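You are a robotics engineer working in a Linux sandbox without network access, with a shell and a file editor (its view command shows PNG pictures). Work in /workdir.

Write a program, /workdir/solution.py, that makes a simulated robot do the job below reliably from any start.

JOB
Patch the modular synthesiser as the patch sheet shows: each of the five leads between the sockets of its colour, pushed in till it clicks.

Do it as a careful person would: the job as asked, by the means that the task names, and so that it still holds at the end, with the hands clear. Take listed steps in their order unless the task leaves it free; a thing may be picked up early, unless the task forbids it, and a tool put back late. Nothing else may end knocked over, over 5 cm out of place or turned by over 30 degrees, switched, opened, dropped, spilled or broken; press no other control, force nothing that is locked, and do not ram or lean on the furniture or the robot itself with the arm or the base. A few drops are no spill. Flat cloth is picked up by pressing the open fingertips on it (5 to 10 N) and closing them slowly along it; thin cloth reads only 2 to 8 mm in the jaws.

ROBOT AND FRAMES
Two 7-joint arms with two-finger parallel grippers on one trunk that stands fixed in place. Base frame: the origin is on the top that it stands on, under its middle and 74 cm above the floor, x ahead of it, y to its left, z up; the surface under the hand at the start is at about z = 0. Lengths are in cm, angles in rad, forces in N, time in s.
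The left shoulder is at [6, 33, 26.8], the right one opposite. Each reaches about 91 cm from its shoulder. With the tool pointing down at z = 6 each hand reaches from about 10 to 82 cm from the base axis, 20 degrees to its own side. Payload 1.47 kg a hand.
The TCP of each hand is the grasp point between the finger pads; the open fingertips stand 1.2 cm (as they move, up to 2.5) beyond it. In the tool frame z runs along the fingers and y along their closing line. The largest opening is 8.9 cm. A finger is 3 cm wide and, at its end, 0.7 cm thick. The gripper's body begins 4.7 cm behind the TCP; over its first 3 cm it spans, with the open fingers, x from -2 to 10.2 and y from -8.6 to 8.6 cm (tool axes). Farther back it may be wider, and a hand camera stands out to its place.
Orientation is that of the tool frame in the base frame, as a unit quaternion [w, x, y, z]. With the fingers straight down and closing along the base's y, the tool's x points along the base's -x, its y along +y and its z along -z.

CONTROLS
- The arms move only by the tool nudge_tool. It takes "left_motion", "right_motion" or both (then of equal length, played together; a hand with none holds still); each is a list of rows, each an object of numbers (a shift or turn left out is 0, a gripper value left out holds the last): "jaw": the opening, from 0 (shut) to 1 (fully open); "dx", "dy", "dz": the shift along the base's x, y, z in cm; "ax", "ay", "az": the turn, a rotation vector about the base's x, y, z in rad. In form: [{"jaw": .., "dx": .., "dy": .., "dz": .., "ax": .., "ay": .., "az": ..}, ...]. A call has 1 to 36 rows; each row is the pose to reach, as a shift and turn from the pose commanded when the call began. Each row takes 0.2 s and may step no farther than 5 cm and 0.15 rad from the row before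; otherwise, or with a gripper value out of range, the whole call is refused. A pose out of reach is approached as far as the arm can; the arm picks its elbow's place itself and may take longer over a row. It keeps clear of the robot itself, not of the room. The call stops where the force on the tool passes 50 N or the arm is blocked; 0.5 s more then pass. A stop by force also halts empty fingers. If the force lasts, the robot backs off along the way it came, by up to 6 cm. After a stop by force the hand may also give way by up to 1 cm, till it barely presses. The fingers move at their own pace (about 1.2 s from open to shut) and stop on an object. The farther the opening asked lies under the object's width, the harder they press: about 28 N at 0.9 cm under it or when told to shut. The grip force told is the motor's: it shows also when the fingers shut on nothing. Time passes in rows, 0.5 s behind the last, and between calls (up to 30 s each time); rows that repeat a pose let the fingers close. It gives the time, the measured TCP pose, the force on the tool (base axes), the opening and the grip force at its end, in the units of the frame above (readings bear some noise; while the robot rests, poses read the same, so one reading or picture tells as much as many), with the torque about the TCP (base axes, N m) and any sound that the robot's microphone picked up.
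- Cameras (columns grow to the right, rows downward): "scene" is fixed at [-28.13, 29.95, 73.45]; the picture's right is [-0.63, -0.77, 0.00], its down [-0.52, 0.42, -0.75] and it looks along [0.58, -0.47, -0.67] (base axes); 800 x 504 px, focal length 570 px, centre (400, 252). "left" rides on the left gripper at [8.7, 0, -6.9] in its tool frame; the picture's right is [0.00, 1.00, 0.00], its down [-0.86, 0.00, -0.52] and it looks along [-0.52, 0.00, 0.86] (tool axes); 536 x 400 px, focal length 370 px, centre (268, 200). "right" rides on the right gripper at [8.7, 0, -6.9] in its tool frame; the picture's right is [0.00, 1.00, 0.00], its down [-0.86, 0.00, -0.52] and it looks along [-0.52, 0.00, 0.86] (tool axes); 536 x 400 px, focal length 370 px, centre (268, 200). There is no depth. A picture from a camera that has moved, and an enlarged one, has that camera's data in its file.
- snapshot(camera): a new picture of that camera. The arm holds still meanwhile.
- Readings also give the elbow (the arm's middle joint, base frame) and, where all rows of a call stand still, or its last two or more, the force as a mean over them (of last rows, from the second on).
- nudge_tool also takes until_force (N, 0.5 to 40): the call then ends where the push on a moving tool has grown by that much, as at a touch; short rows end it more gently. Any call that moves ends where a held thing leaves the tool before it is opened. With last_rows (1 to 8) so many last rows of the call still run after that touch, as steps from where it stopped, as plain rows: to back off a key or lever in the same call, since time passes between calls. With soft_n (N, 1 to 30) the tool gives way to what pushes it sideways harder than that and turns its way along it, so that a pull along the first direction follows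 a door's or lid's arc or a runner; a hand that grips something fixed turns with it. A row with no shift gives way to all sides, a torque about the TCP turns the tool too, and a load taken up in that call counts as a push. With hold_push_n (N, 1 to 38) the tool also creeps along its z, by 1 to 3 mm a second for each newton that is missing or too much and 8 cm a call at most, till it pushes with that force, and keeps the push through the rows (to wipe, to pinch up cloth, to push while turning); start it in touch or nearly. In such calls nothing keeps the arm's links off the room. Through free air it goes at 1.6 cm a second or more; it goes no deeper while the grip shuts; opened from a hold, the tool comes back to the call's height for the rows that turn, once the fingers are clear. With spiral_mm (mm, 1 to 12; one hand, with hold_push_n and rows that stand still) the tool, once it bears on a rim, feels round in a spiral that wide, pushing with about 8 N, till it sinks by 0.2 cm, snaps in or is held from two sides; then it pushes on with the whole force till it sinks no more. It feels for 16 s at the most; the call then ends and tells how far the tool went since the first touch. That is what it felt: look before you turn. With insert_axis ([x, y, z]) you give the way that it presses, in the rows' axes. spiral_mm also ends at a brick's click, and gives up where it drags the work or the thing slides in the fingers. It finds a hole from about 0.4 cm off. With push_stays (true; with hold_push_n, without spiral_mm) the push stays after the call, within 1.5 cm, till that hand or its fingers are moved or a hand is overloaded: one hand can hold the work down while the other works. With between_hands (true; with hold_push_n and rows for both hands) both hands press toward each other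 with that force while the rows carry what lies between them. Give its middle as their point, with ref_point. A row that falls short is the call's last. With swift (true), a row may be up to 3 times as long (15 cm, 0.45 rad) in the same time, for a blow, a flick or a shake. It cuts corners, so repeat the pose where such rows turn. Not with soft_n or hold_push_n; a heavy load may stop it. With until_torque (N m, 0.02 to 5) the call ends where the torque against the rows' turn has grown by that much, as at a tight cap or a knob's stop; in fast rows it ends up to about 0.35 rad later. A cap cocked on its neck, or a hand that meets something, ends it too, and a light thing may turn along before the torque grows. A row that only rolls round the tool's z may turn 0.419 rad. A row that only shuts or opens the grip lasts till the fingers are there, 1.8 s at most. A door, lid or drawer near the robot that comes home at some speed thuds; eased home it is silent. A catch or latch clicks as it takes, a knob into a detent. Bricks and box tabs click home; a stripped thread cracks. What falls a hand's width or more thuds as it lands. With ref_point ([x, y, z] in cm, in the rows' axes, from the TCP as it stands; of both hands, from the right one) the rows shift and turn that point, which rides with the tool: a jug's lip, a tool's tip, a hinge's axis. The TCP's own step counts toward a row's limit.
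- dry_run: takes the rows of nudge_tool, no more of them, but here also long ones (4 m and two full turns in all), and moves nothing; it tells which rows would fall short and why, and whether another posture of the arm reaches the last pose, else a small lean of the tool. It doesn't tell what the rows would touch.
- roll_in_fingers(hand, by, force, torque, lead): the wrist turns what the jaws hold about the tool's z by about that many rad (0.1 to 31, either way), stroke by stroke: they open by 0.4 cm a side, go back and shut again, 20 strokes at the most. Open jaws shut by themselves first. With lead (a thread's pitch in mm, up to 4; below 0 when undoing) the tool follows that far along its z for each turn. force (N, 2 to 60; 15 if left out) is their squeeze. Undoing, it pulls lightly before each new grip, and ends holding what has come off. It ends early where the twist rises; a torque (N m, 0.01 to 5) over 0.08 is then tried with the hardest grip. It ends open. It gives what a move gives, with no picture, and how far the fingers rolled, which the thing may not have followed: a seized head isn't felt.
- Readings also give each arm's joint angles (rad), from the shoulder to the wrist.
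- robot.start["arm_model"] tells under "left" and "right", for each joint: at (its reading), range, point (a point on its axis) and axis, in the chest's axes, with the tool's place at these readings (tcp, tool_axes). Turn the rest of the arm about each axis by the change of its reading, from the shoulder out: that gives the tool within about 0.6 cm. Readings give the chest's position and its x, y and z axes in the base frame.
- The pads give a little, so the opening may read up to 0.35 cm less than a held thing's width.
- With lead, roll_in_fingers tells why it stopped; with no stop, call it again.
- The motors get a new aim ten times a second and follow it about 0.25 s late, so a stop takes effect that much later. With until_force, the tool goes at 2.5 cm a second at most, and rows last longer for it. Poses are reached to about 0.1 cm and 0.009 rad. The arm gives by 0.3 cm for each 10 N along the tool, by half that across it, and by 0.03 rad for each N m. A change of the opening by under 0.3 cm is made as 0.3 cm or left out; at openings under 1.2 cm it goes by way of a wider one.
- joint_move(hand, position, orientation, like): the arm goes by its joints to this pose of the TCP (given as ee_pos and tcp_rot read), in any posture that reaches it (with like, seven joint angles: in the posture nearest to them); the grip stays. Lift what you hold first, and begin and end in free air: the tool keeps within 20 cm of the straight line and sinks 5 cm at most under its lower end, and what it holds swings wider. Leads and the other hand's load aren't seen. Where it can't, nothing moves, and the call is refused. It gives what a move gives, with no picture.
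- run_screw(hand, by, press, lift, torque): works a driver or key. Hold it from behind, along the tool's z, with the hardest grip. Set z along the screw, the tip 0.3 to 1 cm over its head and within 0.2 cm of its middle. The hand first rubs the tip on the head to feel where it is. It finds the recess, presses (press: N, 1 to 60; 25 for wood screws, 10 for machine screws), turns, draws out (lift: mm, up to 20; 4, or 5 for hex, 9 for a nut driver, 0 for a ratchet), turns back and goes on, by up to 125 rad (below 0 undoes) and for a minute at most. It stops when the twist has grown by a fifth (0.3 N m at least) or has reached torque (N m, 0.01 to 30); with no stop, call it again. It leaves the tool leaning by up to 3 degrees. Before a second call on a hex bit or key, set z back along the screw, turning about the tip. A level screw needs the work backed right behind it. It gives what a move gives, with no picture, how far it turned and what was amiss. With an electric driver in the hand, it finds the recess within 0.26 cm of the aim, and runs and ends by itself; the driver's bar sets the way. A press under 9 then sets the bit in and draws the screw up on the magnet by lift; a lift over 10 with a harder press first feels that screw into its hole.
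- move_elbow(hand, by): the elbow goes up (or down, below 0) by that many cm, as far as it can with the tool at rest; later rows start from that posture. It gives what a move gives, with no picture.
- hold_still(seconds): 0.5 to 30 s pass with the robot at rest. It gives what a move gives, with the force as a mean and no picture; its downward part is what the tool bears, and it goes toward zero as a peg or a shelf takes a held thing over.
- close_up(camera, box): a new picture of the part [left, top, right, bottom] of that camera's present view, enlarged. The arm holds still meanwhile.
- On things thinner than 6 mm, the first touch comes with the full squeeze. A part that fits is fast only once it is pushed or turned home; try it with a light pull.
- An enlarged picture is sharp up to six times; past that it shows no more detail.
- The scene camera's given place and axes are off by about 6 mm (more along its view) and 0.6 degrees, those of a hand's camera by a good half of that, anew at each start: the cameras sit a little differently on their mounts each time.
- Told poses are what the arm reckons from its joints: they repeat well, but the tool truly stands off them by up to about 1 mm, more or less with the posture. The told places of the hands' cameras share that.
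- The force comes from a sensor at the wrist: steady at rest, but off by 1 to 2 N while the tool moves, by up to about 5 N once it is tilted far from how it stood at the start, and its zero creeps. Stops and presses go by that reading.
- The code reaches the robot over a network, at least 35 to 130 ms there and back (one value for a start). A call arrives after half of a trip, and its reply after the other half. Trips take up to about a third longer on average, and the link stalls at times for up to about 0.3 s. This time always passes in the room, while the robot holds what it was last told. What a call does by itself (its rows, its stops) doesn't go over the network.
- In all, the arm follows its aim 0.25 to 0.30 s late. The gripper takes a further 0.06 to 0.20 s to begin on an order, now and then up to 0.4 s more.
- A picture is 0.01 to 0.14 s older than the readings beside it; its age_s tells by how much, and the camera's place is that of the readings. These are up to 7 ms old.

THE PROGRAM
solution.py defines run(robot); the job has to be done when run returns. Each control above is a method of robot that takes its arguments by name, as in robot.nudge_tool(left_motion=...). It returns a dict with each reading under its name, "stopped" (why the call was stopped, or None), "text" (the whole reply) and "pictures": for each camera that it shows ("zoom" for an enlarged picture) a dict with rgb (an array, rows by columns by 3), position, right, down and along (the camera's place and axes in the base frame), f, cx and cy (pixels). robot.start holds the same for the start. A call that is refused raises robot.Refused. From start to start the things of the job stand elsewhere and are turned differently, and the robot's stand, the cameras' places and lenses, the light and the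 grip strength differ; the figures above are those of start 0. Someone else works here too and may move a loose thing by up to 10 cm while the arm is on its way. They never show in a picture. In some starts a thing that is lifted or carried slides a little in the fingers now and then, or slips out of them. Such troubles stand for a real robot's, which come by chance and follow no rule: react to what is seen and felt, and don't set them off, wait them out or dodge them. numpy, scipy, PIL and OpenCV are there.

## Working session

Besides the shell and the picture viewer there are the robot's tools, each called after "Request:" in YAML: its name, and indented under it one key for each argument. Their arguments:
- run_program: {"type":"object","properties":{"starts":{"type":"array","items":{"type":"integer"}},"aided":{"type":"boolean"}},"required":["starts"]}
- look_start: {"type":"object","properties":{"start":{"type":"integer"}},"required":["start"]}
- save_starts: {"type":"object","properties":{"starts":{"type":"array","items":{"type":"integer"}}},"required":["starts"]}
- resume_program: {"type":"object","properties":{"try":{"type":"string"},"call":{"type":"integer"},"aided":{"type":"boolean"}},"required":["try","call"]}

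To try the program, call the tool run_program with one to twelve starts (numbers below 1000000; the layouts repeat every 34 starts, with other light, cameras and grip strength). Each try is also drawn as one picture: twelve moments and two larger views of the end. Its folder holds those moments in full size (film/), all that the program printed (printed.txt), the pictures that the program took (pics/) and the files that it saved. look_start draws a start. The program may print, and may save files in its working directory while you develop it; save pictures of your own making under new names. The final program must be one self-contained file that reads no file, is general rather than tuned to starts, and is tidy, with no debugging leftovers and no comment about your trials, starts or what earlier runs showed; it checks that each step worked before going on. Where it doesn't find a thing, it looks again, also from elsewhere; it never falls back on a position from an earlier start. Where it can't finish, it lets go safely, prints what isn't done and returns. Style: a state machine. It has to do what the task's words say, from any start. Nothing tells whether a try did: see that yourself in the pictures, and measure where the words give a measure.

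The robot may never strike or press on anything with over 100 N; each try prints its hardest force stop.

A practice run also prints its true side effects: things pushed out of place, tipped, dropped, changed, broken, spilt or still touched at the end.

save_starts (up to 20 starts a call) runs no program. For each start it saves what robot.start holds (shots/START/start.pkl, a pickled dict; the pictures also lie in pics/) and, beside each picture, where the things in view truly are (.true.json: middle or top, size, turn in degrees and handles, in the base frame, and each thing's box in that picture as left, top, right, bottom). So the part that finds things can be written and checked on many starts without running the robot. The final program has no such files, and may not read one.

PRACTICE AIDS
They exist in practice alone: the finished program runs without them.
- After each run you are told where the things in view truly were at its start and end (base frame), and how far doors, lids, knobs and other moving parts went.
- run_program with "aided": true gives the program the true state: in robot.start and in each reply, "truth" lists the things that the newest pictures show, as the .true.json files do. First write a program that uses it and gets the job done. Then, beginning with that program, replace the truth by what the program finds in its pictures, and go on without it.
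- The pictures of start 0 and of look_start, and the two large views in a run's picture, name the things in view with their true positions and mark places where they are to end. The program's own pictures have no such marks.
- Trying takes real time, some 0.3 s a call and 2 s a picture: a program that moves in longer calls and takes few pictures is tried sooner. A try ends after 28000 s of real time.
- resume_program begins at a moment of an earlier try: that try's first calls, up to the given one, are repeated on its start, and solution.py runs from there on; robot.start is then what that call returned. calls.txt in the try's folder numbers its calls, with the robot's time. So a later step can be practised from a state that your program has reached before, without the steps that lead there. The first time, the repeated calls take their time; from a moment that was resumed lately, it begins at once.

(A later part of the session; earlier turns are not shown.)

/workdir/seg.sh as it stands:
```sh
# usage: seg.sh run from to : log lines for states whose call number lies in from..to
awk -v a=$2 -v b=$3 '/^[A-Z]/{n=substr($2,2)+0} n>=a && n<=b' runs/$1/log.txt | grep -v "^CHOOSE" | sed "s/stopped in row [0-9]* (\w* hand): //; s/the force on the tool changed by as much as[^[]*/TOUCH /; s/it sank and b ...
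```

```bash
cd /workdir && for r in 100 72; do echo "=== $r"; grep -v "PRESS\|standing\|snap\|held_plug\|plug_in_air\|^RECOVER\|^CHOOSE\|^TAKE\|^CATCH\|^INSERT\|SANK\|d-\?[0-9].[0-9][0-9]$" runs/035_start$r/log.txt | sed "s/stopped in row [0-9]* (\w* hand): //; s/the force on the tool changed by as much as[^[]*/TOUCH /; s/\[\] \[(//; s/ real=[0-9]*//; s/array//g; s/ err.*//; s/\.0\b//g; s/],)/]/g; s/(\[/[/g" | cut -c1-210; done
```

```text
=== 100
SURVEY #0 t=0 None left 
   [25.86 -9.49  0.  ] -6.436699139459802 set() {'red': [[18, -34], [17, -30]], 'yellow': [[8, 7], [10, 11]], 'green': [[23, -41], [25, -45]], 'blue': [[7, 20], [9, 17]], 'white': [[25, 34], [25, 30]]}
FREE #49 t=88 None left 
   snag ['yellow'] 1.5
   #57 TOUCH 'left', [27.64, 5.93, 7.32], [-0.5, 0, 0.3], 2.6)] 
   #59 TOUCH 'right', [23.26, -24.81, 7.61], [0, 0.6, 0.3], 2.55)] 
   CARRY [0.  4.2 0. ] {'left': [ 27.6,   5.8,   7.3, 353.5,  -0. ,   0.2]), 'right': [  23.3,  -24.8,    7.6, -366.1,   12.9,    0.2])}
      ([27.38, 10.17,  7.35]), [-5.4,  1.9,  4.9])) ([ 23.03, -20.51,   7.65]), [-8.3,  3.4,  6. ]))
SEARCH #66 t=131 None left 
   [25.6  -5.13  0.  ] -6.427182830861877 set() {'red': [[18, -34], [17, -30]], 'yellow': [[8, 7], [10, 11]], 'green': [[23, -41], [25, -45]], 'blue': [[7, 20], [9, 17]], 'white': [[25, 34], [25, 30]]}
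CLEAR #77 t=148 white left ['barrel', (0, -25)]
   #80 refine_lying 0.94 [24.89 34.33  0.63] [-1.   -0.06  0.04]
PICK #90 t=180 white left ['pin', (0, 0)]
   #93 refine_lying 1.02 [30.98 40.43  0.6 ] [-0.7   0.72 -0.01]
PICK #94 t=185 white left ['pin', (0, 0)]
   #97 refine_lying 1.02 [30.99 40.42  0.6 ] [-0.7   0.72 -0.02]
PICK #187 t=339 green right ['pin', (0, -8)]
   #191 refine_lying 0.89 [ 25.1  -44.67   0.6 ] [-0.88 -0.48  0.  ]
PICK #192 t=355 green right ['pin', (0, -8)]
   #195 refine_lying 0.87 [ 25.14 -44.64   0.59] [-0.87 -0.49 -0.  ]
CLEAR #196 t=366 green right ['barrel', (0, -25)]
   #199 refine_lying 0.89 [ 23.15 -40.94   0.62] [-0.88 -0.48  0.02]
PICK #209 t=399 yellow right ['pin', (0, 0)]
   #216 refine_lying 1.07 [10.07 10.6   0.6 ] [-0.9   0.44 -0.03]
   #222 TOUCH 'right', [11.11, 11.42, 14.78], [0, -0.4, -0.3], 0.36)] 
!! PICK: the yellow lead is caught
SEARCH #233 t=447 yellow right 
   [25.66 -5.35  0.  ] -6.135313031373199 set() {'red': [[18, -34], [17, -30]], 'yellow': [[9, 9], [7, 6]], 'green': [[25, -50], [24, -45]], 'blue': [[9, 17], [7, 20]], 'white': []}
FREE #263 t=496 yellow right 
   snag ['yellow', 'yellow'] 0.2
   #271 TOUCH 'left', [27.34, 10, 7.3], [-0.1, -0.6, 0.4], 2.6)] 
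   #273 TOUCH 'right', [23.46, -20.7, 7.67], [0.3, 1.3, 0], 2.55)] 
   CARRY [-2.05 -5.44  0.  ] {'left': [ 27.4,  10.2,   7.3, 353.5,  -0.1,   0.1]), 'right': [  23.4,  -20.6,    7.7, -366.1,   18.9,   -0.3])}
      ([25.09,  4.64,  7.34]), [-5.9, -5. , -5.8])) ([ 21.19, -26.12,   7.72]), [-2.4, -0.9, -7.9]))
SEARCH #280 t=539 yellow right 
   [ 23.29 -10.85   0.  ] -5.8869960721427805 set() {'red': [[18, -34], [17, -30]], 'yellow': [[9, 8], 'yellow'), [7, 6]], 'green': [[24, -45], [25, -50]], 'blue': [[9, 17], [7, 20]], 'white': []}
CLEAR #302 t=573 yellow left ['barrel', (0, 0)]
   #307 refine_lying 0.93 [9.43 8.39 0.61] [-0.98 -0.2   0.  ]
PICK #317 t=605 yellow left ['pin', (0, 0)]
   refine_lying none
CLEAR #323 t=611 red right ['barrel', (0, -38)]
   #328 refine_lying 0.94 [ 18.32 -34.31   0.57] [-0.96 -0.28 -0.02]
PICK #338 t=649 red right ['pin', (0, 0)]
   #342 refine_lying 1.00 [ 30.92 -38.73   0.59] [-0.27 -0.96 -0.01]
   #348 TOUCH 'right', [26.53, -40.39, 23.76], [-0.2, 0.7, -0.9], 0.36)] 
!! PICK: the red lead is caught
SEARCH #356 t=692 red right 
   [ 23.26 -10.85   0.  ] -6.084092542513015 set() {'red': [[31, -42], 'green'), [20, -29]], 'yellow': [[16, 12]], 'green': [[24, -45], [25, -50]], 'blue': [[9, 17], [7, 20]], 'white': []}
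FREE #369 t=711 red right 
   snag ['yellow', 'yellow'] 0.1
   #376 TOUCH 'left', [24.93, 4.53, 7.32], [-0.4, -0.6, 0.5], 2.55)] 
   #378 TOUCH 'right', [21.05, -26.22, 7.69], [-0.6, 1.2, 0.1], 2.6)] 
   CARRY [2.6  3.96 0.  ] {'left': [ 24.9,   4.6,   7.3, 353.6,  -0. ,   0. ]), 'right': [  21.1,  -26.1,    7.7, -366.2,   18.9,   -0. ])}
   #381 the held thing left the tool; the commanded  'left', [27.59, 8.43, 7.84], [-0.1, -1.4, -0.3], 0), ('right', [23.39, -22.27, 7.76], [1.2, 0.5, -13.6], 1.01)] 
      ([27.59,  8.43,  7.84]), [-1. , -3.2, -0.6])) ([ 23.39, -22.27,   7.76]), [  1.5,  -4.1, -12.8]))
!! FREE: the held thing left the tool; the commanded pose is now the measured one
SEARCH #394 t=768 red right 
   [25.54 -6.98  0.  ] -6.191618666324205 set() {'red': [[31, -42], 'green'), [20, -29]], 'yellow': [[16, 12]], 'green': [[24, -45], [25, -50]], 'blue': [[9, 17], [7, 20]], 'white': []}
CLEAR #401 t=779 red right ['barrel', (0, 0)]
   #404 refine_lying 0.95 [ 31.24 -42.48   0.69] [-0.03 -1.    0.09]
CLEAR #414 t=804 blue left ['barrel', (0, 37)]
   #424 refine_lying 0.96 [ 8.83 16.51  0.57] [-0.93 -0.36 -0.01]
PICK #434 t=863 blue right ['pin', (0, 0)]
   #443 refine_lying 0.92 [28.18 22.1   0.59] [-0.2  -0.98 -0.01]
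!! PICK: there is no way to lift the lead
SEARCH #459 t=916 blue right 
   [25.59 -7.    0.  ] -6.202667253696124 set() {'red': [[21, -30], [30, -39]], 'yellow': [[16, 15], [7, 6]], 'green': [[25, -50], [24, -45]], 'blue': [[29, 22], [17, 26]], 'white': []}
PICK #486 t=961 blue left ['pin', (0, 0)]
   #490 refine_lying 0.98 [28.89 21.92  0.58] [-0.09 -1.   -0.01]
PICK #581 t=1119 green right ['pin', (0, 0)]
   #586 refine_lying 0.86 [ 25.06 -49.95   0.56] [-0.87 -0.49 -0.05]
PICK #672 t=1274 yellow right ['pin', (0, 0)]
   #683 refine_lying 0.97 [16.14 14.91  0.55] [-0.98  0.17 -0.06]
   #689 TOUCH 'right', [15.36, 14.49, 11.64], [1.2, -0.4, -1.6], 0.31)] 
!! PICK: the yellow lead is caught
SEARCH #700 t=1324 yellow right 
   [25.59 -6.94  0.  ] -6.192171349770318 set() {'red': [[21, -30], [30, -38]], 'yellow': [[16, 15], [8, 6]], 'green': [], 'blue': [], 'white': []}
PICK #727 t=1363 yellow right ['pin', (0, 0)]
   #733 refine_lying 0.90 [15.89 14.93  0.6 ] [-0.99  0.11 -0.01]
   #739 TOUCH 'right', [15.68, 15.07, 14.33], [1.4, -0.7, -3.1], 0.36)] 
!! PICK: the yellow lead is caught
SEARCH #751 t=1408 yellow right 
   [25.54 -7.03  0.  ] -6.084947916154401 set() {'red': [[21, -30], [30, -38]], 'yellow': [[16, 15], [9, 6]], 'green': [], 'blue': [], 'white': []}
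CLEAR #777 t=1445 yellow right ['barrel', (0, 0)]
   #783 refine_lying 1.06 [16.04 14.92  0.58] [-1.    0.06 -0.03]
PICK #793 t=1475 red right ['pin', (0, 0)]
   #799 refine_lying 0.94 [ 30.11 -38.44   0.54] [-0.3  -0.95 -0.06]
   #805 TOUCH 'right', [27.63, -40.06, 17.1], [0.1, 1.5, -1.6], 0.31)] 
!! PICK: the red lead is caught
END 6 {10: 'white', 9: 'white', 3: 'blue', 6: 'blue', 8: 'green', 4: 'green'} 1508.7 2685.177811384201
=== 72
SURVEY #0 t=0 None left 
   [25.11 -1.96  0.  ] -3.687525525057138 set() {'red': [[8, -13], [9, -9]], 'yellow': [[13, 26], 'white'), [11, 22]], 'green': [[16, -25], [17, -21]], 'blue': [[20, 31], [21, 27], 'yellow')], 'white': [[18, 47
FREE #45 t=86 None left 
   snag ['red'] 0.6
   #52 TOUCH 'left', [26.12, 13.42, 7.31], [0.1, 0.1, 0.4], 2.59)] 
   #54 TOUCH 'right', [24.14, -17.4, 7.32], [0.1, 0, 0.5], 2.59)] 
   CARRY [0.  4.2 0. ] {'left': [ 26.1,  13.4,   7.3, 356.4,   0. ,  -0.2]), 'right': [ 24.1, -17.5,   7.3,  -3.7,  -0. ,   0.3])}
      ([25.94, 17.69,  7.3 ]), [-3.3, -3.4, -8.1])) ([ 24.  , -13.24,   7.33]), [ -2.4,   6.1, -12.4]))
SEARCH #61 t=128 None left 
   [24.91  2.27  0.  ] -3.427928769440337 set() {'red': [[8, -13], [9, -9]], 'yellow': [[13, 27], 'white'), [12, 22]], 'green': [[16, -25], [17, -21]], 'blue': [[21, 27], 'yellow'), [20, 31]], 'white': [[16, 43
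FREE #83 t=171 None left 
   snag ['red', 'red'] 3.3
   #91 TOUCH 'left', [24.68, 17.83, 7.48], [0.2, 0.3, 0.5], 2.59)] 
   #93 TOUCH 'right', [24.02, -13.2, 7.35], [0.1, 0.1, 0.4], 2.59)] 
   CARRY [ 2.3  -0.59  0.  ] {'left': [ 24.7,  17.8,   7.5, 356.4,   7.1,  -0.1]), 'right': [ 24. , -13.2,   7.4,  -3.4,   0.2,   0.1])}
      ([26.71, 17.29,  7.52]), [-8.4,  0.1,  6.3])) ([ 26.11, -13.76,   7.34]), [-7. ,  0.6,  3.5]))
SEARCH #100 t=215 None left 
   [26.91  1.76  0.  ] -3.1793258870742602 set() {'red': [[8, -13], [9, -9]], 'yellow': [[13, 27], 'white'), [11, 22]], 'green': [[16, -25], [17, -21]], 'blue': [[21, 27], 'yellow'), [20, 31]], 'white': [[16, 4
CLEAR #123 t=259 white left ['barrel', (0, -25)]
   #127 refine_lying 1.02 [17.57 46.61  0.58] [-0.93  0.36 -0.02]
PICK #137 t=292 white left ['pin', (0, 0)]
   #141 refine_lying 1.13 [27.86 50.22  0.59] [-0.8   0.59 -0.01]
CLEAR #231 t=443 green right ['barrel', (0, -38)]
   #235 refine_lying 0.97 [ 16.5  -25.29   0.56] [-0.99  0.11 -0.04]
   #242 TOUCH 'right', [31.88, -29.69, 4.14], [0.8, 0.7, 1.3], 1.15)] 
PICK #245 t=481 green right ['pin', (0, 0)]
   #249 refine_lying 1.04 [ 29.45 -27.01   0.59] [-0.87  0.49 -0.01]
PICK #250 t=486 green right ['pin', (0, -8)]
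   #253 refine_lying 0.98 [ 29.45 -27.01   0.59] [-0.87  0.5  -0.01]
CLEAR #342 t=638 yellow left ['barrel', (0, -38)]
   #347 refine_lying 1.04 [11.44 22.49  0.61] [-0.96  0.27 -0.  ]
PICK #357 t=679 yellow right ['pin', (0, 0)]
   #365 refine_lying 1.09 [27.14 23.45  0.58] [-0.73 -0.69 -0.02]
PICK #455 t=851 red right ['pin', (0, 0)]
   #463 refine_lying 1.06 [ 9.13 -9.34  0.6 ] [-0.94  0.33 -0.01]
PICK #464 t=866 red right ['pin', (0, 0)]
   #467 refine_lying 1.07 [ 9.12 -9.38  0.6 ] [-0.95  0.33 -0.01]
CLEAR #468 t=870 red right ['barrel', (180, 0)]
   #472 refine_lying 1.09 [ 9.21 -9.33  0.6 ] [-0.95  0.32 -0.01]
FREE #473 t=881 red right 
   snag ['red', 'red', 'red'] 3.4
   #482 TOUCH 'left', [27.77, 17.23, 7.29], [-0.1, 0.2, 0.8], 2.56)] 
   #484 TOUCH 'right', [24.91, -13.64, 7.52], [0, 0.6, 0.5], 2.59)] 
   CARRY [-1.82 -7.91  0.  ] {'left': [ 27.8,  17.2,   7.3, 356.9,  -0. ,   0. ]), 'right': [ 24.9, -13.7,   7.5, 716.9,   7.1,   0.2])}
      ([25.76,  9.39,  7.33]), [-2.7, -1.4, -6.1])) ([ 23.  , -21.49,   7.56]), [-2. ,  5.7, -7.3]))
SEARCH #491 t=926 red right 
   [24.77 -6.13  0.  ] -2.863654585232458 set() {'red': [[9, -9], [8, -13]], 'yellow': [], 'green': [], 'blue': [[24, 28], 'yellow'), [20, 31]], 'white': []}
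CLEAR #504 t=944 blue left ['barrel', (0, -25)]
   #507 refine_lying 0.92 [23.64 27.83  0.61] [-0.7  -0.71  0.02]
PICK #517 t=971 blue left ['pin', (0, -8)]
   #520 refine_lying 0.92 [27.99 27.21  0.59] [-0.47 -0.88 -0.01]
CLEAR #609 t=1121 red right ['barrel', (0, 25)]
   #613 refine_lying 1.07 [  7.7  -13.35   0.62] [-0.94  0.34 -0.  ]
PUT_BACK #618 t=1137 red left 
   #620 TOUCH 'right', [11.29, -13.77, 14.08], [0.2, 0.3, -1.3], 1.15)] 
!! PUT_BACK: the red lead is caught
   #624  ['heard: thud'] [('right', [11.3, -13.76, 14.05], [0, 0.1, -0.7], 2.56)] 
SEARCH #631 t=1164 red left 
   [24.88 -6.05  0.  ] -3.164082141235325 set() {'red': [[5, -9]], 'yellow': [], 'green': [], 'blue': [], 'white': []}
!! CHOOSE: the red lead is out of reach
SEARCH #652 t=1191 red left 
   [24.88 -6.09  0.  ] -3.1931895931674323 set() {'red': [[6, -9]], 'yellow': [], 'green': [], 'blue': [], 'white': []}
!! CHOOSE: the red lead is out of reach
SEARCH #672 t=1216 red left 
   [24.87 -6.07  0.  ] -3.199708095960826 set() {'red': [[5, -9]], 'yellow': [], 'green': [], 'blue': [], 'white': []}
!! CHOOSE: the red lead is out of reach
SEARCH #692 t=1241 red left 
   [24.89 -6.1   0.  ] -3.1826985901984424 set() {'red': [[5, -9]], 'yellow': [], 'green': [], 'blue': [], 'white': []}
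!! CHOOSE: the red lead is out of reach
SEARCH #712 t=1266 red left 
   [24.9  -6.08  0.  ] -3.1676656670218284 set() {'red': [[7, -7], [5, -9]], 'yellow': [], 'green': [], 'blue': [], 'white': []}
CLEAR #744 t=1309 red right ['barrel', (180, 0)]
   #750 refine_lying 1.09 [ 7.23 -7.14  0.59] [-0.93  0.36 -0.01]
   #755 TOUCH 'right', [8.42, -7.27, 10.43], [-0.1, 0.7, -0.8], 1.15)] 
!! CLEAR: the red lead is caught
SEARCH #766 t=1352 red right 
   [24.77 -6.11  0.  ] -2.868087686582659 set() {'red': [[7, -6], [5, -9]], 'yellow': [], 'green': [], 'blue': [], 'white': []}
PICK #783 t=1377 red right ['pin', (16, 0)]
   #790 refine_lying 0.95 [ 4.87 -8.89  0.51] [-0.87  0.49 -0.07]
CLEAR #791 t=1390 red right ['barrel', (192, 0)]
   #798 refine_lying 0.95 [ 4.69 -8.76  0.49] [-0.85  0.52 -0.08]
PUT_BACK #803 t=1414 red left 
   #805 TOUCH 'right', [7.35, -9.45, 11.02], [2.4, -1, -4.4], 1.22)] 
!! PUT_BACK: the red lead is caught
END 8 {10: 'white', 9: 'white', 8: 'green', 4: 'green', 7: 'yellow', 2: 'yellow', 3: 'blue', 6: 'blue'} 1423.5 2501.5124917030334
```

```bash
cd /workdir && ls && wc -l src/*.py
```

```text
all15.sh
base.py
dev.py
dv.py
e.py
e1.py
e2.py
e3.py
e4.py
e5.py
e6.py
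e7.py
e8.py
e9.py
e_1.py
e_2.py
ed.py
kin.py
lay.py
lg.sh
mk.sh
mont.py
p1.py
p10.py
p11.py
p12.py
p13.py
p2.py
p3.py
p4.py
p5.py
p6.py
p7.py
p8.py
p9.py
pics
runs
sc.py
seg.sh
shots
solution.py
src
src_bak1
src_bak2
src_bak3
src_bak4
src_bak5
start0
sv.py
t1.py
t10.py
t11.py
t12.py
t13.py
t14.py
t15.py
t16.py
t17.py
t18.py
t19.py
t2.py
t20.py
t21.py
t22.py
t23.py
t24.py
t25.py
t26.py
t27.py
t28.py
t29.py
t3.py
t30.py
t31.py
t32.py
t33.py
t34.py
t35.py
t36.py
t37.py
t38.py
t39.py
t4.py
t40.py
t41.py
t42.py
t43.py
t44.py
t45.py
t46.py
t47.py
t48.py
t49.py
t5.py
t50.py
t51.py
t52.py
t53.py
t54.py
t55.py
t56.py
t57.py
t58.py
t59.py
t6.py
t60.py
t61.py
t62.py
t63.py
t64.py
t65.py
t66.py
t67.py
t68.py
t7.py
t70.py
t71.py
t72.py
t73.py
t74.py
t75.py
t76.py
t8.py
t9.py
tmp
tr.sh
x1.py
x2.py
x3.py
x4.py
   229 src/a_geom.py
   354 src/b_motion.py
    71 src/c_view.py
   107 src/d_synth.py
    53 src/e_sheet.py
   346 src/f_plug.py
   165 src/g_eyes.py
   409 src/h_plan.py
   609 src/j_job.py
  2343 total
```

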